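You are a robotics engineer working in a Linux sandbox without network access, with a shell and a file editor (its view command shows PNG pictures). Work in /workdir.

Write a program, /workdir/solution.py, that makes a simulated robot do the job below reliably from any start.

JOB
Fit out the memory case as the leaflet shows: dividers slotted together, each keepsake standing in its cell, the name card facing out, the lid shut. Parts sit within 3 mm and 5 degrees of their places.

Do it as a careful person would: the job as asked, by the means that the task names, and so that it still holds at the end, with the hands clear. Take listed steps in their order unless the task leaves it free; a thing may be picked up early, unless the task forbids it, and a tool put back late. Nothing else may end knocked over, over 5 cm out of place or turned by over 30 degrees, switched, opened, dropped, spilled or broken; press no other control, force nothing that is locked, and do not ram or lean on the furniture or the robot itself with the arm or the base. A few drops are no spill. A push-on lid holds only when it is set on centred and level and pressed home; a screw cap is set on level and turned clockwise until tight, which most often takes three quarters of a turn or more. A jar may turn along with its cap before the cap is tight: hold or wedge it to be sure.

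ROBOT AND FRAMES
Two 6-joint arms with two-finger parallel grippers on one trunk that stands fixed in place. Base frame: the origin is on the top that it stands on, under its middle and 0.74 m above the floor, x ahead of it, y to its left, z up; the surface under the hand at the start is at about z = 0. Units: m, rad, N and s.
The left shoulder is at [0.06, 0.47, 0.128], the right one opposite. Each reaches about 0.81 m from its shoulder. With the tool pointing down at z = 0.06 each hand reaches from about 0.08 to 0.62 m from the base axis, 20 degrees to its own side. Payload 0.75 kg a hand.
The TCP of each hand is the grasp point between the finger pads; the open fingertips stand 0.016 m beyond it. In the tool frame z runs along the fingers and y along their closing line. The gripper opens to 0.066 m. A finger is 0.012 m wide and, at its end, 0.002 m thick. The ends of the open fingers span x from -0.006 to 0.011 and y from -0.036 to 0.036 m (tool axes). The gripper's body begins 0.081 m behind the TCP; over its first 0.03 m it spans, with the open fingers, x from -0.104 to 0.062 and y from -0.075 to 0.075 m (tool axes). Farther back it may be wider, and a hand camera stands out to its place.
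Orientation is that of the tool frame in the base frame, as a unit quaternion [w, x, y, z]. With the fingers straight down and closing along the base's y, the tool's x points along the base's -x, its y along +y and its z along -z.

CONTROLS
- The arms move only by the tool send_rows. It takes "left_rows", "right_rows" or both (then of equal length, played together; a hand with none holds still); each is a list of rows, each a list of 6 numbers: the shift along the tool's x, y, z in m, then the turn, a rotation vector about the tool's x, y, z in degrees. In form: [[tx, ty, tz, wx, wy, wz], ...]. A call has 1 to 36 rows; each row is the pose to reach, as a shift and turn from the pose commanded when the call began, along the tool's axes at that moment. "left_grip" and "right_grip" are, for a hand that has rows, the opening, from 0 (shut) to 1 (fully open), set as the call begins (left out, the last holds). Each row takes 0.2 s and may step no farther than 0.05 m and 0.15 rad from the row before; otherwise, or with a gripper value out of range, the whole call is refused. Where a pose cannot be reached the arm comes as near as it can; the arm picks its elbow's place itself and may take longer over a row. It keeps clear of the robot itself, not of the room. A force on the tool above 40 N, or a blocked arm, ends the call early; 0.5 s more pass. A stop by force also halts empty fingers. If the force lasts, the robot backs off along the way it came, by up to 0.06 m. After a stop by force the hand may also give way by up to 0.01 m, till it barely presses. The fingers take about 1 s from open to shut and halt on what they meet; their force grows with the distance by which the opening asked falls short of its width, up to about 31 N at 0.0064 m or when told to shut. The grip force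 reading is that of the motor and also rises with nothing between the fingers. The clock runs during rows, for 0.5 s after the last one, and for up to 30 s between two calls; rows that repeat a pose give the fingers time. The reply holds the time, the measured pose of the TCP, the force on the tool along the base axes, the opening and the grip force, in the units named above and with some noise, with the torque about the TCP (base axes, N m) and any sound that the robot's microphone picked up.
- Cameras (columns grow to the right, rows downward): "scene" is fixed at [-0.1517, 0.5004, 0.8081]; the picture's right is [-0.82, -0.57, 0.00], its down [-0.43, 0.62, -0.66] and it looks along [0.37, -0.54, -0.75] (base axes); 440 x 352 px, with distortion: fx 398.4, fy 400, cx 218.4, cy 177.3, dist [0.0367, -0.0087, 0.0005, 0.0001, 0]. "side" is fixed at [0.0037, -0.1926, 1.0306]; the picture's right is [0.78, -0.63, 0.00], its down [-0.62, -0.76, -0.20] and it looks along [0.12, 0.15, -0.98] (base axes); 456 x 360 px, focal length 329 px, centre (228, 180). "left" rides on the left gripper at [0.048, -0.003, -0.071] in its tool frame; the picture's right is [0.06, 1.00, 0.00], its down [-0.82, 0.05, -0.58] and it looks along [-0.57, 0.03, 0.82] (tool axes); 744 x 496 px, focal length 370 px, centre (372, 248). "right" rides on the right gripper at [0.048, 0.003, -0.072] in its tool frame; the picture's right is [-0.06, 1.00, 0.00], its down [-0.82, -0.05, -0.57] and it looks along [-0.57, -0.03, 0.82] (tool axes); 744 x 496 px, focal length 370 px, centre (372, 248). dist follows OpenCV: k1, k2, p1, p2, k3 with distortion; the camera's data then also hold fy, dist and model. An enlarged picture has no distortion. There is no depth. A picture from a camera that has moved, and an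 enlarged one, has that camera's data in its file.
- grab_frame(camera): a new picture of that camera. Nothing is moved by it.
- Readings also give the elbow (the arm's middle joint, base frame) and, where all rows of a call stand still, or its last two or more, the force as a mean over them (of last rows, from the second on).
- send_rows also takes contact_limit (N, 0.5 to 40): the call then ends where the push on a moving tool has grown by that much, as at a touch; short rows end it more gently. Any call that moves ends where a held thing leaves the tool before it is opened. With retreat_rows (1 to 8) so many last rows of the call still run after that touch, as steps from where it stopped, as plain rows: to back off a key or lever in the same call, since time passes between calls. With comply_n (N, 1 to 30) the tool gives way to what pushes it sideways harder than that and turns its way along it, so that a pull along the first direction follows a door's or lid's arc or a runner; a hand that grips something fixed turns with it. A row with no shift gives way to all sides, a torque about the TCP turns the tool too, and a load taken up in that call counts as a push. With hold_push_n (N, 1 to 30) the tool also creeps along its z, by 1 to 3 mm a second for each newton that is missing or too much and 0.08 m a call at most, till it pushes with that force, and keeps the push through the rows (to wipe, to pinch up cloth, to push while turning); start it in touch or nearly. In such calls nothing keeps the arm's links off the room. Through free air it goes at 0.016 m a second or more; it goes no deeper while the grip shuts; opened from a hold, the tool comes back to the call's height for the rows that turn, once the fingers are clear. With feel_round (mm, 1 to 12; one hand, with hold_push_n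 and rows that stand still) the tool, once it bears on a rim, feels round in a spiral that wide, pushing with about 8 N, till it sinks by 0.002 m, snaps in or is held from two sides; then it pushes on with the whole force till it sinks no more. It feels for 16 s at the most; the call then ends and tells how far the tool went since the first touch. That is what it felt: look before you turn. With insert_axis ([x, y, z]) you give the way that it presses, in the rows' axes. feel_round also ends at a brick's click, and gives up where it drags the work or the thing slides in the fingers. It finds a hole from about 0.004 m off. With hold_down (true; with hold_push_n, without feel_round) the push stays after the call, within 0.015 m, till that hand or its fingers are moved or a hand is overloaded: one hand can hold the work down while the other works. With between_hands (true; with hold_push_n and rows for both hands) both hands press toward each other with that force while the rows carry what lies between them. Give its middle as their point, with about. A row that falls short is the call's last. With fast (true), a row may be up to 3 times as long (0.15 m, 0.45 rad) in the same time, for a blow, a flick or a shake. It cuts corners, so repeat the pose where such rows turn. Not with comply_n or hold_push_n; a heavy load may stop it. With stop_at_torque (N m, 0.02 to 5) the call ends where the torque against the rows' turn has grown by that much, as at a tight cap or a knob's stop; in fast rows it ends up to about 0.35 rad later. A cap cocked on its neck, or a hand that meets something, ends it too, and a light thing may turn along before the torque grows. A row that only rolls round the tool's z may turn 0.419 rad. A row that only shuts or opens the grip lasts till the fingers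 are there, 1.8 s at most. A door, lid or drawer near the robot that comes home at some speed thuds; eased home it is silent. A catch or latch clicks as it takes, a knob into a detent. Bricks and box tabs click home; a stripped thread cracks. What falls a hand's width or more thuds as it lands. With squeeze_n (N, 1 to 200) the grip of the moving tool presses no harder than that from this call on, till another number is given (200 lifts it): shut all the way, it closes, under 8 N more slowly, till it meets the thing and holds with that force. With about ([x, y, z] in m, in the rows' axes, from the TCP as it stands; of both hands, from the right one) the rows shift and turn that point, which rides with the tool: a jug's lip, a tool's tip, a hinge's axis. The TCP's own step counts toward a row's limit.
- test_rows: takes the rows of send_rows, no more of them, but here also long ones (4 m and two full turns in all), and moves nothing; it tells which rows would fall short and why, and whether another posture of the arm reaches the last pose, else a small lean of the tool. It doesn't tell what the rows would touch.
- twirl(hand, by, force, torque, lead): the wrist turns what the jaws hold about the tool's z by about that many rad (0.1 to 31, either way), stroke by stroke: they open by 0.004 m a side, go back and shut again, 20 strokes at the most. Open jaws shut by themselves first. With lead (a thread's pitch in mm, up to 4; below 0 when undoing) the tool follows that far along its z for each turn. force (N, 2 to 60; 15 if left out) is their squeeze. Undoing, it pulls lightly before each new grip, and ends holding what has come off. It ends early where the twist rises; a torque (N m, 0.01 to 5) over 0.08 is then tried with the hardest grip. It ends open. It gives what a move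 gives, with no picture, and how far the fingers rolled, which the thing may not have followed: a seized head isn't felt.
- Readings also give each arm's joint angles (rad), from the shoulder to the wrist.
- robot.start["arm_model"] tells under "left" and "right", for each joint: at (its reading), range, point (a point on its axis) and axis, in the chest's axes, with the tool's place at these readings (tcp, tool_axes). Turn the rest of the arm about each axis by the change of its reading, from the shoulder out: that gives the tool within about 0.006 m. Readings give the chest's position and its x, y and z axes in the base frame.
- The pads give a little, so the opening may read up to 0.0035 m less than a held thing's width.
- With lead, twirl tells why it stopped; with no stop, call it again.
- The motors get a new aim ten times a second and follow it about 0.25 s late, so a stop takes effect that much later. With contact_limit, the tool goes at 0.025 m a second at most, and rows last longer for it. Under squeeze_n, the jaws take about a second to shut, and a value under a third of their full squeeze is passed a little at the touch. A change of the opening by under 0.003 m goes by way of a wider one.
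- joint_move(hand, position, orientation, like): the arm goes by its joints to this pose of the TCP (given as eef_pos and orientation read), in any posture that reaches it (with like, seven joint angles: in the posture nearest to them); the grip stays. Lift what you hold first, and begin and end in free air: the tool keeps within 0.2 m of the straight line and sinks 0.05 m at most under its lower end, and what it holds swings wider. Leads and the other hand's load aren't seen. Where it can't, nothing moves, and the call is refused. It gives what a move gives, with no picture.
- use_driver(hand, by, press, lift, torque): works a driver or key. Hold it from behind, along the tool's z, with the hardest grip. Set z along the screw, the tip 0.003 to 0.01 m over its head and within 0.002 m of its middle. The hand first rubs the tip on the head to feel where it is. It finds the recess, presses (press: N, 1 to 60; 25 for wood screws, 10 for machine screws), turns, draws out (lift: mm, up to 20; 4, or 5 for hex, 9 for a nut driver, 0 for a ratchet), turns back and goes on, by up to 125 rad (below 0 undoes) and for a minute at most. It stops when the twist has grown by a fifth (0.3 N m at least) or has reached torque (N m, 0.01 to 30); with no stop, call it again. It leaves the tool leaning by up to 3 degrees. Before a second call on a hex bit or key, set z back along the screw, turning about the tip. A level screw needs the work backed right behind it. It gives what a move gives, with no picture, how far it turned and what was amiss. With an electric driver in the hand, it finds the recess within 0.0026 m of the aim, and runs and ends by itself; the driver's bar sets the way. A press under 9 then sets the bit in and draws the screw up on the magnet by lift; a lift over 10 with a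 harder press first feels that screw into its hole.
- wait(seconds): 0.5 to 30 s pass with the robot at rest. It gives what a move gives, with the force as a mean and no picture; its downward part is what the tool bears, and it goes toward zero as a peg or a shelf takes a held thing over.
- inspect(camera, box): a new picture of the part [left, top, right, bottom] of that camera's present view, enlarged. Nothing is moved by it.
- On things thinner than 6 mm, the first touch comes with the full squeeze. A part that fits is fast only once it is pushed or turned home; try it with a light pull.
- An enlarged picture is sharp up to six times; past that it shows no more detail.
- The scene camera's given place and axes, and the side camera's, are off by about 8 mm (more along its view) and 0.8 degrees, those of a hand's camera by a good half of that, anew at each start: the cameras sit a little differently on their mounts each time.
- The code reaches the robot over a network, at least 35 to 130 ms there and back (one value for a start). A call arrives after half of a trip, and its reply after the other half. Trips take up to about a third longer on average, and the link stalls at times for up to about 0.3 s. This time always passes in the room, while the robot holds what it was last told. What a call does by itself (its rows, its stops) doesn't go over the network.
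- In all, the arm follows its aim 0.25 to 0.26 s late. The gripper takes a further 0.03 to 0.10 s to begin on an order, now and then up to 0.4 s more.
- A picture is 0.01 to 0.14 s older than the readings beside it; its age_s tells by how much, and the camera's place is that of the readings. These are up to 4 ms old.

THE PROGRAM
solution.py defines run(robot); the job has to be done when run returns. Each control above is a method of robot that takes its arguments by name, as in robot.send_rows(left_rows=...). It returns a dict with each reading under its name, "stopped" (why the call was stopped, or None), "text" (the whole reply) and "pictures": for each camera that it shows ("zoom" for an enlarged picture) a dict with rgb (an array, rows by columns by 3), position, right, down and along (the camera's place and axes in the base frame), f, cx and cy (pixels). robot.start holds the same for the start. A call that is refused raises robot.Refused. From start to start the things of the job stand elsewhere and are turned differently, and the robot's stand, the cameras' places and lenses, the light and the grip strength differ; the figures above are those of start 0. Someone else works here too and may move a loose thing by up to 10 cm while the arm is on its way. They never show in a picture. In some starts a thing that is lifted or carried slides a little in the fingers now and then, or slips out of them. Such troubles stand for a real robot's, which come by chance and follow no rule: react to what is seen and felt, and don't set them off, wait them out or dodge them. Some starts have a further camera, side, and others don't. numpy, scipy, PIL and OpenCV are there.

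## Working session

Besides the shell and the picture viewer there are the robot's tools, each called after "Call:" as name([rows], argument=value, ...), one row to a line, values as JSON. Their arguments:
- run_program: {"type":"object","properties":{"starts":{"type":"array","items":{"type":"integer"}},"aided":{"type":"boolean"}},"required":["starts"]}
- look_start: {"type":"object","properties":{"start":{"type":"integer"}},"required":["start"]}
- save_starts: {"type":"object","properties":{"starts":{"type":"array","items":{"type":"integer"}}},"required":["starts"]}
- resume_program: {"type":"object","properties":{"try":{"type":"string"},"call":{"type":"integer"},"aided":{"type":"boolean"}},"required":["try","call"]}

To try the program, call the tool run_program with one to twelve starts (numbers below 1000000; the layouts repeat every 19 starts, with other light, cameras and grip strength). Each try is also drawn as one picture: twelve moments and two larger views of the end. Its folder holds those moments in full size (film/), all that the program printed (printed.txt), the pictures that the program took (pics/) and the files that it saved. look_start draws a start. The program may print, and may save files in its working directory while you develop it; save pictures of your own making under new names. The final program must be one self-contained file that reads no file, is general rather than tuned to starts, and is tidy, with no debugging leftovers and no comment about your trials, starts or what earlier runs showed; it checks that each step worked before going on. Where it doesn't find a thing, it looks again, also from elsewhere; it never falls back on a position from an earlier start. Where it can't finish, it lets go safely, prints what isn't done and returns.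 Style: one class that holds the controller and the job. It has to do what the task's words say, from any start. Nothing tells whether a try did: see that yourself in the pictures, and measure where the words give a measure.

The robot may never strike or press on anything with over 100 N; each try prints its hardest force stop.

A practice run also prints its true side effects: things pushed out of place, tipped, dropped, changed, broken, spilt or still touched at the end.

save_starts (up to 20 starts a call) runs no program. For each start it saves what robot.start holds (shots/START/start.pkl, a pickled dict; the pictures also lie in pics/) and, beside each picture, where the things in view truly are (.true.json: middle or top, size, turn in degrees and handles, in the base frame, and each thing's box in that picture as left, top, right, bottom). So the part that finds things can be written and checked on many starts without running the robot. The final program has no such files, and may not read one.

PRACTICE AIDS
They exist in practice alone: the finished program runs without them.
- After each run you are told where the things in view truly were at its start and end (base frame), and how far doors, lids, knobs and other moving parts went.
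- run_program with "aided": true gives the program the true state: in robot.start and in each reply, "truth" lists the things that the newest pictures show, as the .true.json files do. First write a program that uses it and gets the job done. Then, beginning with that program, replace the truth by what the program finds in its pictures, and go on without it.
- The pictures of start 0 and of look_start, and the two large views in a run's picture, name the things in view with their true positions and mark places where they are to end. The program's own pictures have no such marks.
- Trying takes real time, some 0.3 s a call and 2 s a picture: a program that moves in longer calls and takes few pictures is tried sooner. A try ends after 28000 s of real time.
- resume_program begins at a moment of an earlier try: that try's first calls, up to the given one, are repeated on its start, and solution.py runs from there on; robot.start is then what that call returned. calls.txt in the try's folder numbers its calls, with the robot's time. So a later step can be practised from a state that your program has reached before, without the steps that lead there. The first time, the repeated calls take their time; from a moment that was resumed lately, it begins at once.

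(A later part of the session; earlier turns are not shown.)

```bash
cd /workdir && cat src/50_parts.py src/60_keepsakes.py
```

```text
    # ------------------------------------------------------------ dividers and card

    def survey_board(self):
        """Calibrates the hand cameras, finds the board and takes a first fix of both arms on it."""
        pictures = self.robot.start["pictures"]
        calibrated = {hand: self.calibrate(hand, self.make_view(hand, pictures[hand])) for hand in HANDS}
        board = self.find_board([self.hand_view(camera, picture) if camera in HANDS else self.make_view(camera, picture)
                                 for camera, picture in pictures.items()])
        self.add_body("board", board_shape(), board, sure=True)
        self.add_body("case", case_shape(), board, sure=True, doubt=self.case_play())
        for name, (form, place) in FIXTURES.items():
            self.add_body(name, form, board @ place)
        for name, (form, stand, _) in PARTS.items():
            self.add_body(name, form, board @ stand, sure=True)
        for hand in HANDS:
            side = np.sign(self.arms[hand].point[0, 1])
            for out, bearing in ((0.13, -25), (0.08, -35), (0.18, -15), (0.1, -10)):
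                self.travel(hand, self.viewpoint(hand, apply(board, [0, out * side, 0]), bearing * side, 0.08, 0.27, rise=-8))
                if not calibrated[hand]:
                    calibrated[hand] = self.calibrate(hand, self.snap(hand))
                view = self.snap(hand)
                if self.locate(view, least=0.72):
                    break
            else:
                raise Trouble("the board is not where it seemed to be")
            self.white_balance(view)
            self.spot(view, [name for name in ("lid", *KEEPSAKES) if name not in self.bodies])
            self.park(hand)

    def plan_part(self, name):
        """Which hand takes a flat part, how it holds it, and the part's pose in the case."""
        part, case = self.bodies[name], self.bodies["case"]
        depth = 7.5 * MM if part.shape is CARD else 17 * MM
        options = []
        for hand in HANDS:
            for pitch in (0, 8, 14, 20, 26):
                for yaw in (90, -90):
                    for flip in (0,) if part.shape is CARD else (0, 180):
                        hold = tool((0, 0, part.shape.hi[:, 2].max() - depth), yaw, pitch) @ at(-4, 0, -15)
                        seat = PARTS[name][2] @ at(0, 0, 0, flip)
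                        places = [part.T] + [case.T @ seat @ turn([tilt * DEG, 0, 0]) for tilt in (-3, 3)]
                        postures = [self.posture(hand, raised(T @ hold, up)) for T in places for up in (0, 0.05)]
                        if all(q is not None for q in postures):
                            options.append((pitch / 10 + max(abs(q[5]) for q in postures), len(options), hand, hold, seat))
        if not options:
            raise Trouble(f"no hand can take the {name} to its place")
        return min(options)[2:]

    def take_part(self, hand, name, hold):
        part, arm = self.bodies[name], self.arms[hand]
        if self.apart(self.hull(hand, part.T @ hold, self.posture(hand, part.T @ hold), 0), self.present_hull(OTHER[hand])) < 0.04:
            self.park(OTHER[hand])
        self.travel(hand, raised(part.T @ hold, 0.04))
        view = self.look(hand, {name: spread([0.6, 1, 0.02], [0.02, 0.7, 0.3], part.T)})
        if not self.shows(view.support[name], 0.5):
            raise Trouble(f"the {name} is not in its stand")
        arm.grip = 0.3
        self.move(hand, raised(part.T @ hold, 0.026), **{hand + "_grip": arm.grip})
        self.settle(hand, raised(part.T @ hold, 0.026), 2 * MM)
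        self.move(hand, part.T @ hold, speed=0.012)
        self.settle(hand, part.T @ hold, tries=3)
        self.take_hold(hand, name, [0, 0, 0])
        print("   grasp", part.width, self.now[hand + "_grasp_force"], mm(delta(part.grasp, inv(hold))))
        self.move(hand, raised(self.where(hand), 0.02), speed=0.008, free=False)

    def watch(self, hand, name, doubt, least=0.6):
        """This hand looks at a part near the case. True if the part was seen."""
        corners = np.array(np.meshgrid([-0.09, 0.09], [-0.12, 0.12], [0.01, 0.07])).reshape(3, -1).T
        view = self.look(hand, {name: doubt}, apply(self.bodies["case"].T, corners))
        print("      support", view.support[name])
        return view.located and self.shows(view.support[name], least)

    def measure_part(self, hand, name):
        """Finds a held flat part: its own hand's camera shows its plane, the other one its place in that plane."""
        part, arm = self.bodies[name], self.arms[hand]
        view = self.look(hand)
        before, sup = part.grasp, None
        if view.located:
            part.T = view.T @ inv(arm.mount) @ part.grasp
            if part.shape is not CARD:
                sup = self.match(view, {name: spread([1, 0.02, 0.02], [0.02, 0.02, 0.7], part.T)}, [name])[1][name]
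        expected = part.T
        for slack in (1, 3):
            if self.watch(OTHER[hand], name, spread([0.15, 2 * slack, 2 * slack], [2 * slack, 0.1, 0.05], part.T)):
                part.grasp = inv(self.where(hand)) @ part.T
                print("      own", sup, "change", mm(delta(inv(before) @ part.grasp, np.eye(4))), "y", round(part.grasp[1, 3] * 1000, 2))
                return
            part.T = expected
        raise Trouble(f"the {name} is not seen in the hand")

    def feet(self, name, seat):
        """How far the two lower corners of a flat part are from their places: sideways, lengthwise and upwards."""
        part = self.bodies[name]
        corners = np.array([[0, s * part.shape.hi[:, 1].max(), part.shape.lo[:, 2].min()] for s in SIGNS])
        off = apply(inv(self.bodies["case"].T @ seat) @ part.T, corners) - corners
        print("      ", (off * 1000).round(1).tolist(), self.now["left_ft_force"], self.now["right_ft_force"], "call", self.robot.n, "view", self.nv)
        return off / MM

    def holding(self, name, seat, height, along=0, side=0, lean=0):
        """The tool's pose that puts a flat part's lower corners so many mm off their places (one value, or one for each)."""
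        part = self.bodies[name]
        length, foot = 2 * part.shape.hi[:, 1].max() / MM, part.shape.lo[:, 2].min()
        height, side = np.ones(2) * height, np.ones(2) * side
        tilt = turn([np.diff(height)[0] / length, lean * DEG, -np.diff(side)[0] / length])
        middle = at(side.mean(), along, height.mean() + foot / MM)
        return self.bodies["case"].T @ seat @ middle @ tilt @ pose((0, 0, -foot)) @ inv(part.grasp)

    def lower_divider(self, hand, name, seat):
        """Leads a divider past the rim and past the ribs or slots; where it catches, lifts it and tries anew."""
        part = self.bodies[name]
        rim, gate = RIM_Z - FLOOR_Z, 25.3 if part.shape is LONG else 15

        def place(*args, **options):
            return self.holding(name, seat, *args, **options)
        for attempt in range(12):
            self.measure_part(hand, name)
            side, along, height = self.feet(name, seat).T
            s = SIGNS[attempt % 2]
            if height.max() < rim - 2.5:  # the walls tell better than the picture where it is lengthwise
                part.grasp = part.grasp @ at(0, -along.mean(), 0)
            if height.max() >= rim - 2.5:
                print("   rim")
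                slope = -4.5 * s * np.array(SIGNS)
                self.move(hand, place(rim + 8 + slope, -3 * s), speed=0.006)
                self.settle(hand, place(rim + 8 + slope, -3 * s), 1.2 * MM, 3)
                self.move(hand, place(rim + slope, -3 * s), place(rim + slope, 4 * s), place(rim - 6, 4 * s), place(rim - 7),
                          speed=0.003, free=False)
            elif height.max() > gate - 2.5 or np.abs(side).max() > 4:
                print("   gate")
                self.move(hand, place(gate + 3), speed=0.005, free=False)
                self.settle(hand, place(gate + 3), 0.6 * MM, 3, free=False)
                sweep = [place(gate - 3 - 3 * k / 6, side=2 * s * np.sin((k + np.array([-0.4, 0.4])) * np.pi / 3)) for k in range(1, 7)]
                self.move(hand, place(gate - 3), *sweep, place(gate - 7), speed=0.0025, free=False)
            elif height.max() > 1.2:
                print("   home")
                self.move(hand, place(-3), speed=0.005, free=False)
            else:
                return
        raise Trouble(f"the {name} does not go in")

    def lower_card(self, hand, name, seat):
        """Slides the card down the case's wall until its foot is in the holder."""
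        mouth = 31.9 - FLOOR_Z

        def place(*args, **options):
            return self.holding(name, seat, *args, lean=-2, **options)
        for attempt in range(7):
            self.measure_part(hand, name)
            side, _, height = self.feet(name, seat).T
            if height.max() < mouth - 2.5 and side.mean() > -2.2:
                return
            s = SIGNS[attempt % 2]
            self.move(hand, place(max(height.max() + 2, mouth + 5), side=-7), speed=0.006, free=False)
            self.move(hand, place(mouth + 5, side=-5), speed=0.008)
            self.settle(hand, place(mouth + 4, side=-3), 0.8 * MM, 3)
            sweep = [place(mouth - 2 - 0.7 * k, 2.2 * s * np.sin(k * np.pi / 3), 3) for k in range(7)]
            self.move(hand, place(mouth + 3, side=3), *sweep, speed=0.003, free=False)
        raise Trouble(f"the {name} does not go in")

    def fit_part(self, name):
        part, case = self.bodies[name], self.bodies["case"]
        hand, hold, seat = self.plan_part(name)
        other, goal = OTHER[hand], case.T @ seat
        hover = raised(goal @ hold, 0.049)
        avoid = [self.hull(hand, T, self.posture(hand, T), 0.02) for T in (hover, goal @ hold)]
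        ends = np.array([[0, s * part.shape.hi[:, 1].max(), z] for s in SIGNS for z in (0, 0.055)])
        self.take_part(hand, name, hold)
        self.travel(other, self.vantage(other, apply(goal, ends), avoid, goal[:3, 0]))
        self.travel(hand, hover, height=hover[2, 3] + 0.006, speed=0.025)
        (self.lower_card if part.shape is CARD else self.lower_divider)(hand, name, seat)
        self.release(hand, 0.016)
        part.T = case.T @ seat
        seen = self.watch(other, name, spread([0.6, 0.7, 0.7], [0.3, 2, 0.3], part.T), 0.45)
        if not seen or np.abs(self.feet(name, seat)).max() > 2.5:
            raise Trouble(f"the {name} does not sit in its place")
        part.seat, part.sure = seat, part.shape is not CARD

    # ------------------------------------------------------------ keepsakes

    def in_case(self, T):
        return (np.abs((inv(self.bodies["case"].T) @ T)[:2, 3]) < [0.084, 0.114]).all()

    def best_hold(self, hand, name, place, pitch, taking):
        """The best way to have a keepsake in the fingers at a place: its cost and the tool's pose in the keepsake's frame."""
        form, options = self.bodies[name].shape, []
        least, rolls = (form.width + 3 * MM, [0, -2.5, 2.5, -5, 5]) if self.in_case(place) else (form.width + 9 * MM, [0])
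        for yaw in range(0, 360, 15):
            askew = max(abs(np.sin(yaw * DEG)) - 0.26, 0) * self.in_case(place)
            for roll in rolls if askew < 0.5 else []:
                hold = tool((0, 0, form.tip + 4 * MM), yaw, pitch, roll) @ at(-3.5, 0, -11)
                T = place @ hold
                if self.room(self.gripper_hull(T, least), [name]) < -0.5 * MM:
                    continue
                spare = min(self.room(self.gripper_hull(T @ at(0, 0, -7), least + 10 * MM), [name]), 8 * MM)
                wrist = abs((heading(T) / DEG - self.bearing(hand, T[:3, 3])) % 360 - 180)
                lean = np.arccos(np.clip(-T[2, 2], -1, 1)) / DEG
                options.append((wrist / 100 + lean / 20 + abs(roll) / 6 + 8 * askew - spare / (4 * MM), len(options), hold))
        for cost, _, hold in sorted(options):
            T = place @ hold
            for P in (T, T @ at(0, 0, -HOVER) if taking else raised(T, 0.03), raised(T, CARRY_HEIGHT - T[2, 3])):
                q = self.posture(hand, P)
                if q is None or self.room(self.hull(hand, P, q, least)[len(FINGER_HULL) * 2:]) < 8 * MM:
                    break
            else:
                return cost, hold
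        return None

    def plan_carry(self, name, start, goal, pitches):
        """The hand and its two holds that take a keepsake from start to goal, or None."""
        options = []
        for pitch in pitches:
            if options and min(options)[0] < abs(pitch) / 10 - 2.5:
                break
            for hand in HANDS:
                take = self.best_hold(hand, name, start, pitch, True)
                put = take and self.best_hold(hand, name, goal, pitch, False)
                if put:
                    options.append((take[0] + put[0], len(options), hand, take[1], put[1]))
        return min(options)[2:] if options else None

    def plan_keepsake(self, name):
        """The next leg of a keepsake's way: to its cell, or else to a free spot from which a hand can take it there."""
        body, cell = self.bodies[name], self.bodies["case"].T @ KEEPSAKES[name][1]
        plan = self.plan_carry(name, body.T, cell, CELL_PITCHES)
        if plan:
            return (*plan, cell)
        spots = [self.bodies["board"].T @ at(*spot) for spot in FREE_SPOTS]
        for spot in sorted(spots, key=lambda T: np.linalg.norm(T[:3, 3] - body.T[:3, 3])):
            if self.room(np.array([[*spot[:2, 3], 0.05, 0]]) + [[0, 0, z, 0] for z in (0, -0.012)], [name, "board"]) > 0.04:
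                plan = self.plan_carry(name, body.T, spot, CELL_PITCHES + (35, -35, 45, -45))
                if plan and self.plan_carry(name, spot, cell, CELL_PITCHES):
                    return (*plan, spot)
        raise Trouble(f"no hand can take the {name} to its cell")

    def come_over(self, name, plan):
        """Brings a hand over a loose thing, anew if the thing turns out to be elsewhere. Returns the plan for it."""
        for _ in range(6):
            self.find([name])
            hand, hold, *rest = plan(name)
            self.park(OTHER[hand])
            self.travel(hand, self.bodies[name].T @ hold @ at(0, 0, -HOVER), CARRY_HEIGHT)
            if self.sight(hand, name) < 6 * MM:
                self.move(hand, self.bodies[name].T @ hold @ at(0, 0, -30))
                self.settle(hand, self.bodies[name].T @ hold @ at(0, 0, -30), 2 * MM)
                if self.sight(hand, name) < 3 * MM:
                    return (hand, hold, *rest)
        raise Trouble(f"the {name} is never where it was seen")

    def opening_for(self, name, T, width):
        """How wide the fingers may open round a thing of that width, with the tool at T."""
        widths = width + np.array([13, 10, 8, 6, 4.5]) * MM
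        return next((w for w in widths if self.room(self.gripper_hull(T, w), [name, "board"]) > 1.5 * MM), widths[-1])

    def take_round(self, hand, name, hold, width, **options):
        """Takes a keepsake or the lid's knob, which is that wide, and lifts it off."""
        T, arm = self.bodies[name].T @ hold, self.arms[hand]
        self.set_grip(hand, self.opening_for(name, T, width))
        self.move(hand, T, speed=0.01)
        self.settle(hand, T, tries=3)
        off = delta(self.where(hand), T)
        found = self.take_hold(hand, name, apply(hold, [0, 0, 11 * MM]) * [0, 0, 1], **options)
        print("   grasp", round(found * 1000, 1), "of", round(width * 1000, 1), self.now[hand + "_grasp_force"], mm(off), "call", self.robot.n)
        if abs(found - width + MM) > 5 * MM:
            arm.held = None
            raise Trouble(f"the {name} is not between the fingers")
        self.move(hand, raised(self.where(hand), 0.012), speed=0.006, free=False)

    def put_keepsake(self, hand, name, goal, hold):
        """Stands the held keepsake at goal; the fingers open only once it bears on the floor."""
        body, T = self.bodies[name], goal @ hold
        self.travel(hand, raised(T, CARRY_HEIGHT - T[2, 3]), CARRY_HEIGHT, speed=0.028)
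        before = self.bodies["case"].T
        view = self.look(hand)
        print("   above", view.located, round(self.now[hand + "_opening"] * 1000, 1), "view", self.nv)
        if self.in_case(goal):
            goal = self.bodies["case"].T @ inv(before) @ goal
        T[:3, 3] += goal[:3, 3] - (T @ body.grasp)[:3, 3]
        self.move(hand, raised(T, 0.036), speed=0.01)
        self.settle(hand, raised(T, 0.036), 1.5 * MM, 3)
        for _ in range(3):
            self.move(hand, raised(T, 3 * MM), speed=0.007)
            self.settle(hand, raised(T, 3 * MM), 0.8 * MM, 3)
            self.move(hand, raised(T, -1.5 * MM), speed=0.003, free=False)
            print("   put", mm(delta(self.where(hand), T)), self.now[hand + "_ft_force"], "call", self.robot.n)
            if np.linalg.norm(delta(self.where(hand), T)[:2]) < 1.1 * MM:
                break
        self.release(hand, self.opening_for(name, self.where(hand), body.shape.width))
        body.T = goal

    def off_seat(self, name):
        """How far a thing is from its place in the case."""
        return np.linalg.norm((inv(self.bodies["case"].T @ SEATS[name]) @ self.bodies[name].T)[:3, 3])

    def stand_keepsake(self, name):
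        """Carries a keepsake, again if need be, until it is seen standing in the middle of its cell."""
        for allowed in (2, 2, 2.2, 2.4, 2.6):
            hand, take, put, goal = self.come_over(name, self.plan_keepsake)
            self.take_round(hand, name, take, self.bodies[name].shape.width, squeeze_n=15)
            self.put_keepsake(hand, name, goal, put)
            self.sight(hand, name)
            print("   off", round(self.off_seat(name) * 1000, 1))
            if self.off_seat(name) < allowed * MM:
                self.bodies[name].seat = inv(self.bodies["case"].T) @ self.bodies[name].T
                return
        raise Trouble(f"the {name} does not stand in the middle of its cell")
```

```bash
cd /workdir && cat src/70_lid.py src/80_job.py src/90_tail.py; cat build.py; cat tmp/dev.py tmp/aid.py tmp/e7.py
```

```text
    # ------------------------------------------------------------ lid

    def plan_lid(self, name):
        """Which hand takes the lid's knob, how it holds it, and the lid's pose on the case."""
        lid, case, options = self.bodies[name], self.bodies["case"], []
        seat = min((SEATS[name] @ at(0, 0, 0, flip) for flip in (0, 180)), key=lambda T: np.linalg.norm(delta(case.T @ T, lid.T)[3:]))
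        for pitch, hand, yaw in itertools.product((0, 8, 14, 20, 26), HANDS, range(0, 360, 15)):
            if options and min(options)[0] < pitch / 10:
                break
            hold = tool((0, 0, 20 * MM), yaw, pitch) @ at(-3.5, 0, -9)
            places = [raised(T @ hold, up) for T in (lid.T, case.T @ seat) for up in (0.065, 0)]
            postures = [self.posture(hand, T) for T in places]
            if all(q is not None and self.room(self.hull(hand, T, q, FULL_OPEN), [name]) > 4 * MM for T, q in zip(places, postures)):
                options.append((pitch / 10 + max(abs(q[5]) for q in postures), len(options), hand, hold, seat))
        if not options:
            raise Trouble("no hand can take the lid to the case")
        return min(options)[2:]

    def measure_lid(self, hand, seat):
        """Finds the lid with the given hand's camera. Returns how far its corners are from their places, in mm."""
        lid = self.bodies["lid"]
        expected = lid.T
        for slack in (1, 3):
            if self.watch(hand, "lid", spread(1.5 * slack, [1.5 * slack, 1.5 * slack, 0.7 * slack], lid.T), 0.7):
                corners = np.array([[x * 0.084, y * 0.114, 0] for x in SIGNS for y in SIGNS])
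                off = (apply(inv(self.bodies["case"].T @ seat) @ lid.T, corners) - corners) / MM
                print("      ", off.round(1).tolist(), self.now["left_ft_force"], self.now["right_ft_force"], "call", self.robot.n, "view", self.nv)
                return off
            lid.T = expected
        raise Trouble("the lid is not seen over the case")

    def lower_lid(self, hand, seat):
        """Dips one corner of the lid's lip into the case, slides it against both walls there, and levels the lid."""
        lid = self.bodies["lid"]

        def place(height, shift=0, dip=0):
            return (self.bodies["case"].T @ seat @ at(x * shift, y * shift, height)
                    @ turn([-y * dip / 114, x * dip / 84, 0]) @ inv(lid.grasp))
        for x, y in [(1, 1), (-1, -1), (1, -1), (-1, 1)] * 2:
            off = self.measure_lid(OTHER[hand], seat)
            print("      change", mm(delta(inv(lid.grasp) @ inv(self.where(hand)) @ lid.T, np.eye(4))))
            lid.grasp = inv(self.where(hand)) @ lid.T
            if np.abs(off[:, 2]).max() < 1.8 and np.abs(off).max() < 2.6:
                return
            self.move(hand, place(18, -3, 3), speed=0.006)
            self.settle(hand, place(18, -3, 3), 1 * MM, 3)
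            self.move(hand, place(3, -3, 3), speed=0.003, free=False)
            self.move(hand, place(1, 4, 3), place(-2, 3, 1), place(-4), speed=0.002, free=False)
        raise Trouble("the lid does not go in")

    def shut_lid(self, name):
        hand, hold, seat = self.come_over(name, self.plan_lid)
        other, goal = OTHER[hand], self.bodies["case"].T @ seat
        self.take_round(hand, name, hold, 0.0224)
        hover = raised(goal @ hold, 0.022)
        avoid = [self.hull(hand, T, self.posture(hand, T), 0.03) for T in (hover, goal @ hold)]
        self.travel(hand, hover, hover[2, 3] + 0.004, speed=0.022)
        self.travel(other, self.vantage(other, apply(goal, LID.rough.points[::40] * [0.75, 0.75, 0] + [0, 0, 0.019]), avoid))
        self.lower_lid(hand, seat)
        self.release(hand, 0.04)
        if np.abs(self.measure_lid(other, seat)).max() > 2.8:
            raise Trouble("the lid does not sit in its place")

    # ------------------------------------------------------------ the job

    def let_go(self):
        """Sets down what the hands hold and lifts them clear."""
        for hand, arm in self.arms.items():
            T = self.where(hand)
            if arm.held:
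                drop = next((dz for dz in np.arange(0, 0.3, MM) if self.room(self.load_hull(hand, raised(T, -dz)), [arm.held]) < 0), 0)
                self.move(hand, raised(T, -drop - 2 * MM), speed=0.008, free=False)
            if arm.held or T[2, 3] < 0.075:
                self.release(hand, self.now[hand + "_opening"] + 8 * MM)
            elif arm.grip < 1:
                self.set_grip(hand, FULL_OPEN, squeeze_n=200)

    def do_step(self, name):
        """Does one step of the leaflet; after a mishap it clears the hands and begins that step anew."""
        step = self.fit_part if name in PARTS else self.stand_keepsake if name in KEEPSAKES else self.shut_lid
        for tries_left in range(3, -1, -1):
            try:
                return step(name)
            except Trouble as trouble:
                if not tries_left:
                    raise
                print(f"Trying again: {trouble}.")
                self.let_go()

    def run(self):
        to_do = list(STEPS)
        try:
            self.survey_board()
            self.explore(["lid", *KEEPSAKES])
            while to_do:
                self.do_step(to_do[0])
                to_do.pop(0)
        except (Trouble, self.robot.Refused) as trouble:
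            print(f"Stopped: {trouble}. Not done: {', '.join(to_do)}.")
        try:
            self.let_go()
            for hand in HANDS:
                self.park(hand)
        except (Trouble, self.robot.Refused) as trouble:
            print(f"The hands are not parked: {trouble}.")


def run(robot):
    MemoryCaseJob(robot).run()
import glob,sys
src=''.join(open(f).read() for f in sorted(glob.glob('/workdir/src/[0-9]*.py')))
open('/workdir/tmp/job.py','w').write(src)
for extra in sys.argv[1:]: src+='\n\n'+open(extra).read()
open('/workdir/solution.py','w').write(src)
import pickle, os, time, traceback
np.set_printoptions(precision=2, suppress=True, linewidth=200)
def mm(d): d = np.asarray(d); return np.r_[d[:3] * 1000, d[3:] / DEG].round(2)
def draw(v, label=''):
    im = np.clip(v.rgb[..., ::-1], 0, 255).astype(np.uint8).copy()
    cs, _ = cv2.findContours(v.hidden, cv2.RETR_LIST, cv2.CHAIN_APPROX_NONE); cv2.drawContours(im, cs, -1, (255, 0, 255), 1)
    S = getattr(v, 'samples', None)
    if S is not None:
        for p, t, ok in zip(S.uv, S.tangent, S.found):
            cv2.line(im, tuple((((p - t) + .5) * 16 - 8).astype(int)), tuple((((p + t) + .5) * 16 - 8).astype(int)), (0, 255, 0) if ok else (0, 0, 255), 1, cv2.LINE_AA, 4)
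    for P, c in getattr(v, 'marks', []):
        cv2.polylines(im, [(np.asarray(P) * 16).astype(np.int32)], True, c, 1, cv2.LINE_AA, 4)
    im = np.ascontiguousarray(im[::-1, ::-1]) if v.camera in HANDS else im
    cv2.putText(im, label, (4, 14), 0, .5, (0, 255, 255), 1)
    return im
class Counter:
    def __init__(s, robot): s.r = robot; s.start = robot.start; s.truth = {t["name"]: t for t in robot.start.get("truth", [])}; s.fresh = set(); s.n = 0; s.Refused = robot.Refused; s.log = []
    def __getattr__(s, k):
        def f(**a):
            s.n += 1; r = getattr(s.r, k)(**a)
            if k == 'send_rows' and (r['stopped'] or 'out of reach' in r['text']):
                print(f'   [call {s.n} ended early: {r["stopped"]}', *[l for l in r['text'].split('\n') if 'reach' in l], ']')
            snd = [l for l in r['text'].split('\n') if 'sound' in l.lower() or 'heard' in l.lower()]
            if snd: print(f'   [call {s.n}]', snd)
            if r.get('pictures') and 'truth' in r: s.truth.update({t['name']: t for t in r['truth']}); s.fresh = {t['name'] for t in r['truth']}
            s.log.append((s.n, k, a, {x: y for x, y in r.items() if x != 'pictures'}))
            return r
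        return f
class Dev(MemoryCaseJob):
    nv = 0; last = None
    def __init__(s, robot):
        super().__init__(Counter(robot)); s.t0 = time.time(); s.fixlog = []
    def flush(s):
        v = s.last
        if v is None: return
        cv2.imwrite(f'v{v.number:03d}.jpg', draw(v, f'{v.number} {v.camera} call {v.call} {getattr(s, "stage", "")}'), [1, 92])
        s.last = None
    def hand_view(s, hand, picture):
        s.flush(); v = super().hand_view(hand, picture); s.nv += 1; v.number = s.nv; v.call = s.robot.n; s.last = v
        d = dict(vars(v)); d['rgb'] = cv2.imencode('.png', v.rgb.astype(np.uint8))[1]; d['hidden'] = cv2.imencode('.png', v.hidden)[1]; d['fingers'] = cv2.imencode('.png', v.fingers)[1]
        pickle.dump((d, s.state()), open(f'v{v.number:03d}.pkl', 'wb'))
        return v
    def learn(s, hand, q, error, cov):
        s.fixlog.append((hand, q, error, cov, s.misreading(hand, q, True), s.arms[hand].aim, s.nv, s.arms[hand].held)); super().learn(hand, q, error, cov)
    def state(s):
        d = {k: v for k, v in vars(s).items() if k not in ('robot', 'last', 'fixlog', 'bodies', 'arms', 'now', 't0')}
        d['truth'] = dict(s.robot.truth); d['fresh'] = s.robot.fresh
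        d['now'] = {k: v for k, v in s.now.items() if k != 'pictures'}
        d['bodies'] = {n: {k: v for k, v in vars(b).items() if k != 'shape'} for n, b in s.bodies.items()}
        d['arms'] = {h: {k: v for k, v in vars(a).items() if k != 'gain'} for h, a in s.arms.items()}
        return d
    def finish(s):
        s.flush(); pickle.dump((s.fixlog, s.robot.log), open('log.pkl', 'wb'))
        print('calls', s.robot.n, 'views', s.nv, 'robot time', s.now['time'], 'real', round(time.time() - s.t0))
def run(robot):
    pickle.dump(robot.start, open('start.pkl', 'wb'))
    j = Dev(robot)
    try: main(j)
    except Exception: print(traceback.format_exc())
    j.finish()
def true_pose(t,o,board):
    "pose of a keepsake's base in my world from truth t; o = true board origin"
    p=np.array(t['centre'])-o; h=t['size'][2]
    if t['tilt']:
        out=np.array([MAT_X[0]*MM-p[0],p[0]-MAT_X[1]*MM,MAT_Y[0]*MM-p[1],p[1]-MAT_Y[1]*MM]); d=np.array([[-1,0,0],[1,0,0],[0,-1,0],[0,1,0]])[out.argmax()]
        R=rot(np.cross([0,0,1],d)*t['tilt']*DEG); return board@pose(p-R[:,2]*h/2,R)
    z=min((0,MAT_Z*MM,FLOOR_Z*MM),key=lambda z:abs(z-p[2]+h/2))
    return board@pose([p[0],p[1],z])
KN={'lighthouse':'model lighthouse','sand jar':'little sand jar','shell':'sea urchin shell','compass':'pocket compass','pebble':'beach pebble','buoy':'model buoy','reel':'kite string reel','larch cone':'larch cone','film tub':'green-topped film tub'}
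def origin(j):
    L=[t for t in j.robot.start['truth'] if t['name']=='long divider']
    if not L: return np.array([.265,-.015,0])
    return np.array([min(t['centre'][0] for t in L)+.080,L[0]['centre'][1]-.260,0])
def tpose(j,n): return true_pose(j.robot.truth[KN[n]],origin(j),j.bodies['board'].T)
def terr(j,n):
    "true minus believed position (mm), from the aided truth"
    if n not in j.bodies: return None
    try:
        if n in KN:
            if KN[n] not in j.robot.fresh: return 'unseen'
            return mm(delta(tpose(j,n),j.bodies[n].T))[:3].round(1).tolist(),'tilt',j.robot.truth[KN[n]]['tilt']
        if n=='lid':
            t=j.robot.truth['glazed lid']; p=apply(j.bodies['board'].T,np.array(t['centre'])-origin(j))
            return ((p-apply(j.bodies[n].T,[0,0,.01525]))*1000).round(1).tolist(),'tilt',t['tilt']
    except KeyError: return ''
def _sight(j,hand,name):
    j.fit_note=None; d=MemoryCaseJob.sight(j,hand,name)
    f=j.fit_note
    print(f'   sight v{j.nv} moved {d*1000:.1f}',f and np.round(f[1:],2).tolist(),terr(j,name),'' if getattr(j.last,'located',1) else 'UNLOCATED'); return d
def _spot(j,view,names):
    names=list(names); MemoryCaseJob.spot(j,view,names)
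    print(f'   spot v{j.nv} {view.camera}','' if getattr(view,'located',1) else 'UNLOCATED',[(n,terr(j,n)) for n in names if n in j.bodies])
def _step(j,name):
    j.stage=name; print(name,'call',j.robot.n,'t',j.now['time']); return MemoryCaseJob.do_step(j,name)
Dev.sight=_sight; Dev.spot=_spot; Dev.do_step=_step
def main(j): j.run()
```

```bash
cd /workdir && cat tmp/ed.py tmp/off.py tmp/t29.py tmp/kin.py; grep -h "grasp" runs/017_start4/printed.txt runs/019_start14/printed.txt | head -40; python3 -c "import scipy;print(scipy.__version__)"
```

```text
def sub(f,a,b,cnt=1):
    f='/workdir/'+f; s=open(f).read(); assert a in s,(f,a); open(f,'w').write(s.replace(a,b,cnt))
def cut(f,a,b,new):
    "replace from a up to (not including) b; b None = end"
    f='/workdir/'+f; s=open(f).read(); i=s.index(a); k=len(s) if b is None else s.index(b,i+1); open(f,'w').write(s[:i]+new+s[k:])
# offline: rebuild a job from a saved view
import sys; sys.path.insert(0,'/workdir/tmp')
from dbg import *
class Fake:
    def __init__(s,start): s.start=start
def forms(n):
    if n=='board': return board_shape()
    if n=='case': return case_shape()
    if n in PARTS: return PARTS[n][0]
    if n=='lid': return LID
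    if n in FIXTURES: return FIXTURES[n][0]
    if n in KEEPSAKES: return KEEPSAKES[n][0]
    return None
def load(run,k,cls=MemoryCaseJob):
    j=cls(Fake(pickle.load(open(f'/workdir/runs/{run}/start.pkl','rb'))))
    d,st=pickle.load(open(f'/workdir/runs/{run}/v{k:03d}.pkl','rb'))
    v=NS(**d); v.rgb=cv2.imdecode(d['rgb'],1).astype(np.float32); v.hidden=cv2.imdecode(d['hidden'],0)
    if 'fingers' in d: v.fingers=cv2.imdecode(d['fingers'],0)
    j.now=st['now']; j.st=st
    for n,b in st['bodies'].items(): j.bodies[n]=NS(**{'seat':None,'width':0,**b}); j.bodies[n].shape=forms(n)
    for h,a in st['arms'].items():
        vars(j.arms[h]).update(a); arm=j.arms[h]
        if arm.fixes: arm.gain=np.linalg.inv(j.kinship(arm.fixes,arm.fixes)+block_diag(*[f.covariance for f in arm.fixes]))
    return j,v
# fallen finder on the drop data. usage: t29.py run [name filter]
import sys,re; sys.path.insert(0,'/workdir/tmp')
from off import *
def overlay(j,v,name,T,half=70):
    f=FORMS[name]; im=np.clip(v.rgb[...,::-1]*1.2,0,255).astype(np.uint8); z=2; im=cv2.resize(im,None,fx=z,fy=z,interpolation=cv2.INTER_CUBIC)
    S=f.rough; P=apply(T,S.points); face=((v.T[:3,3]-P)*(S.normals@T[:3,:3].T)).sum(1)>0
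    for p,k in zip(j.project(v,P[face])[0],S.paint[face]): cv2.circle(im,tuple((p*z+.5*z).astype(int)),1,(0,0,255) if k==S.paint[0] else (0,255,255),-1)
    a,b=(j.project(v,apply(T,[f.middle,f.middle+[0,0,.03]]))[0]*z).astype(int); cv2.line(im,tuple(a),tuple(b),(255,0,255),2)
    h=int(max(np.ptp(j.project(v,P)[0],axis=0).max()*z*.75,90)); im=cv2.getRectSubPix(im,(2*h,2*h),tuple(map(float,a)))
    return cv2.resize(im[::-1,::-1],(300,300),interpolation=cv2.INTER_AREA)
if __name__=='__main__':
  run=sys.argv[1]; ims=[]; last={}
  for l in open(f'/workdir/runs/{run}/printed.txt'):
    m=re.match(r'\s*DROP (.*) v(\d+) located \w+ at \[(.*)\] tilt (\d+)',l)
    if not m or not re.search(sys.argv[2] if len(sys.argv)>2 else '',m[1]): continue
    name,k,p,tilt=m[1],int(m[2]),np.array(m[3].split(),float),int(m[4])
    j,v=load(run,k); j.locate(v); B=j.bodies['board'].T
    for n,T in last.items():
        if n!=name and n not in j.bodies: j.add_body(n,FORMS[n],T)
    j.fallen[name]=B@at(*(p+[15,15,50]),0); t=time.time(); j.fit_note=None; j.spot(v,[name])
    if name in j.bodies:
        T=j.bodies[name].T; e=apply(inv(B)@T,FORMS[name].middle)*1000-p; last[name]=T
        print(name,k,'err',e.round(1),'tilt',round(np.degrees(np.arccos(T[2,2]))),'true',tilt,np.round(j.fit_note[1:],2),f'{time.time()-t:.1f}s',flush=True); ims.append(overlay(j,v,name,T))
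        cv2.putText(ims[-1],f'{k}',(3,14),0,.5,(0,255,255))
    else: print(name,k,'NOT FOUND',j.fit_note,f'{time.time()-t:.1f}s',flush=True)
  sheet(ims,f'/workdir/tmp/m_{run}.jpg',6,.9)
# kinematic dry run of the whole job: no vision, perfect arms. usage: kin.py jiggle_prob seeds...
import sys; sys.path.insert(0,'/workdir/tmp')
from off import *; from lay import layout,KN
import job as J, collections, traceback, builtins
exec(open('/workdir/tmp/tp.py').read()); J.mm=mm
class Robot:
    class Refused(Exception): pass
    n=0
    def __init__(s,start): s.start=start; s.state={k:v for k,v in start.items() if k!='pictures'}; s.state.update(stopped=None,text=''); s.cmd={}; s.rows=0
    def send_rows(s,**a):
        j=s.job; s.n+=1; s.state=dict(s.state,text='')
        for h in HANDS:
            if h+'_rows' not in a: continue
            arm=j.arms[h]; q=s.q[h]; base=s.cmd.get(h,arm.tcp); prev=np.eye(4)
            for r in a[h+'_rows']:
                P=pose(r[:3],rot(np.array(r[3:])*DEG)); d=delta(P,prev); prev=P; s.rows+=1
                assert np.linalg.norm(d[:3])<=.05 and np.linalg.norm(d[3:])<=.15,d
                q2=j.inverse(h,base@P,q)
                if q2 is None or (q2<arm.range[:,0]-.05).any() or (q2>arm.range[:,1]+.08).any():
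                    s.state['text']='out of reach'; s.notes.append(f'OUT {j.stage} {h}'); s.cmd[h]=j.forward(h,q)[0]; break
                q=q2; s.cmd[h]=base@P
            s.q[h]=q; T=j.forward(h,q-np.array([0,-7,2,0,0,0])*1e-3)[0]; x,y,z,w=Rotation.from_matrix(T[:3,:3]).as_quat()
            ja=np.zeros(7); ja[arm.joints]=q
            s.state.update({h+'_eef_pos':T[:3,3].tolist(),h+'_orientation':[w,x,y,z],h+'_joint angles':ja.tolist()})
            if h+'_grip' in a: s.state[h+'_opening']=max(a[h+'_grip']*.066,j.gripped(h) if a[h+'_grip']==0 else 0)
        return s.state
    def grab_frame(s,camera,**k):
        j=s.job; T=j.reading(camera)[0]@j.arms[camera].given_mount
        return {'pictures':{c:dict(s.start['pictures'][camera],position=T[:3,3],right=T[:3,0],down=T[:3,1],along=T[:3,2]) for c in (camera,'zoom')}}
    inspect=grab_frame
class Dry(MemoryCaseJob):
    nv=0; stage='survey'
    def __init__(s,start,seed,jig):
        r=Robot(pickle.load(open(f'/workdir/shots/{start%38}/start.pkl','rb'))); super().__init__(r); r.job=s; r.q={h:s.arms[h].zero for h in HANDS}; r.notes=[]
        s.rng=np.random.default_rng(seed); o,d=layout(start%19); s.B=pose(o); s.jig=jig; s.travels=0
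        t=d['glazed lid']; s.true={'lid':pose([*t['centre'][:2],.006],rot([0,0,(t['yaw']+90)*DEG]))}
        for n,k in KN.items(): s.true[k]=true_pose(d[n],o,s.B)
        for h in HANDS:
            s.arms[h].stick=s.arms[h].stick*0+.0005
            Q=[np.array([a,b,c,0,1.6,0]) for a,b,c in ((.9,.3,1.3),(.9,.9,.6),(.2,-.3,2),(1.4,.8,.8))]
            K=s.kinship(*[[s.station(h,q) for q in Q]]*2); e=s.rng.multivariate_normal(np.zeros(len(K)),K*.35,method='eigh').reshape(-1,6)
            for q,x in zip(Q,e): s.learn(h,q,x,spread(.2,.05))
    def gripped(s,h):
        n=s.stage; return .0224 if n=='lid' else .002 if n=='name card' else .004 if n in PARTS else KEEPSAKES[n][0].width
    def calibrate(s,*a): return True
    def robot_pixels(s,v): return np.zeros_like(v.hidden)
    def find_board(s,v): return s.B
    def white_balance(s,v): pass
    def locate(s,view,loose=None,least=0): view.support={n:(100,100) for n in s.bodies}; return True
    def measure_lid(s,h,seat):
        o=super().measure_lid(h,seat); return o*0 if o[:,2].max()<0 else o
    def match(s,view,doubts,names): return None,collections.defaultdict(lambda:(100,100))
    def spot(s,view,names):
        for n in names:
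            P=s.true[n][:3,3][None]+[0,0,.02]; eye=view.T[:3,3]
            if s.in_sight(view,P)[0] and s.cast(eye,P-eye,[n])[0][0]>.96: s.add_body(n,forms(n),s.true[n])
    def fit_standing(s,view,name,near,width,least=0):
        T=s.true[name]
        return T if np.linalg.norm(T[:3,3]-near)<.01 else None
    def release(s,hand,width):
        n=s.arms[hand].held; super().release(hand,width)
        if n in KEEPSAKES:
            s.true[n]=s.standing(forms(n),np.r_[apply(inv(s.B),s.bodies[n].T[:3,3])[:2],0][None])[0]; s.robot.notes+=[] if s.in_case(s.true[n]) else ['relay '+n[:4]]
    def travel(s,hand,goal,*a,**k):
        s.travels+=1; super().travel(hand,goal,*a,**k)
    def do_step(s,name):
        s.stage=name
        if name in KEEPSAKES and s.rng.random()<s.jig:
            for _ in range(50):
                a=s.rng.uniform(0,7); p=apply(inv(s.B),s.true[name][:3,3])[:2]+s.rng.uniform(.03,.1)*np.array([np.cos(a),np.sin(a)])
                T=s.standing(forms(name),np.r_[p,0][None])[0]
                if not s.in_case(T) and not s.on_lid(T) and s.room(np.c_[apply(T,[[0,0,.015]]),.03],[name,'board'])>0: s.true[name]=T; s.robot.notes.append(f'moved {name[:4]} {(p*1000).round()}'); break
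        super().do_step(name)
def go(start,seed,jig,verbose=False):
    j=Dry(start,seed,jig); t0=time.time()
    J.print=lambda *a,**k: (verbose and builtins.print(*a)) or (j.robot.notes.append(f'[{j.stage}] '+a[0]) if isinstance(a[0],str) and not a[0].startswith(' ') else None)
    try: j.run()
    except Exception: j.robot.notes.append(traceback.format_exc())
    print(start,seed,'calls',j.robot.n,'rows',j.robot.rows,'travels',j.travels,f'{time.time()-t0:.0f}s',' | '.join(j.robot.notes),flush=True); return j
if __name__=='__main__':
    for a in sys.argv[2:]: go(int(a)%38,int(a),float(sys.argv[1]))
   grasp 0.0032 33.1 [-0.16  0.   -0.16 -0.07 -0.15 -0.05]
   grasp 0.0032 32.9 [-1.45  0.   -0.79  0.17 -0.08 -0.2 ]
   grasp 0.0032 32.8 [0.67 0.   0.03 0.08 0.06 0.04]
   grasp 0.0032 33.2 [-0.47  0.   -0.75  0.1  -0.26  0.04]
   grasp 20.8 of 20.8 12.1 [-0.21  0.48 -0.09  0.18  0.23  0.11] call 150
   grasp 26.0 of 26.4 12.7 [ 0.39  0.4  -0.22 -0.11  0.15  0.03] call 170
   grasp 33.6 of 34.6 13.3 [ 0.29 -0.11  1.04  0.37 -0.19 -0.04] call 190
   grasp 33.6 of 34.6 12.2 [ 0.22  1.04  0.63  0.21 -0.19  0.07] call 211
   grasp 33.6 of 34.6 12.2 [ 0.52  0.02 -0.53  0.21  0.33 -0.22] call 231
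   grasp 34.4 of 35.4 13.3 [ 0.13 -0.2   1.13  0.22 -0.13  0.13] call 249
   grasp 29.6 of 31.0 13.1 [-0.48 -0.92 -0.67 -0.14  0.01 -0.06] call 269
   grasp 26.8 of 30.2 12.9 [-0.22  0.66  2.38  0.33 -0.03 -0.34] call 289
   grasp 28.8 of 30.0 12.7 [-0.39  2.37 -0.78  0.6   0.28 -0.1 ] call 316
   grasp 30.0 of 32.4 13.5 [-0.2  -0.61  0.53 -0.02 -0.08 -0.07] call 345
   grasp 0.0008 33.5 [-0.31  0.   -0.2  -0.09 -0.36 -0.22]
   grasp 21.2 of 22.4 33.5 [-0.38 -0.12  0.25 -0.47  0.14  0.36] call 391
   grasp 0.0033 25.8 [ 0.27  0.   -0.57 -0.08  0.09 -0.05]
   grasp 0.0033 25.9 [-1.27  0.   -2.77 -0.18 -0.12 -0.08]
   grasp 0.0033 26.0 [-0.16  0.   -0.21  0.16 -0.01  0.23]
   grasp 0.0033 25.5 [ 0.16  0.    2.06 -0.16  0.64  0.3 ]
   grasp 20.4 of 20.8 14.5 [ 1.06  0.62  0.37  0.09 -0.07 -0.06] call 154
   grasp 25.8 of 26.4 15.0 [ 0.63 -0.44 -0.62 -0.15 -0.24 -0.2 ] call 182
   grasp 33.3 of 34.6 15.4 [-0.21  0.43 -0.95 -0.04 -0.01  0.11] call 202
   grasp 33.3 of 34.6 14.6 [-0.11  0.15 -0.05 -0.24 -0.17  0.01] call 228
   grasp 33.3 of 34.6 15.7 [ 0.11  0.5  -0.25  0.1   0.    0.  ] call 247
   grasp 33.0 of 34.6 15.4 [-2.43 -1.96  1.27 -0.63  0.03 -0.09] call 279
   grasp 34.5 of 35.4 15.0 [ 1.24  1.    2.79  0.17 -0.36  0.05] call 302
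   grasp 29.4 of 31.0 15.3 [ 1.12  1.26  1.14  0.2  -0.07 -0.13] call 322
   grasp 26.1 of 30.2 14.9 [ 0.42  0.23 -0.53  0.13 -0.03  0.47] call 341
   grasp 28.5 of 30.0 15.8 [-1.18 -0.6  -0.73  0.07  0.09  0.05] call 371
   grasp 30.0 of 32.4 15.3 [-0.72 -0.2  -2.06  0.01  0.13  0.  ] call 393
   grasp 0.0009 26.6 [ 0.43  0.   -2.27  0.18  0.28 -0.44]
   grasp 21.3 of 22.4 25.9 [-0.08 -0.11  0.29 -0.23  0.28  0.31] call 441
1.16.1
```

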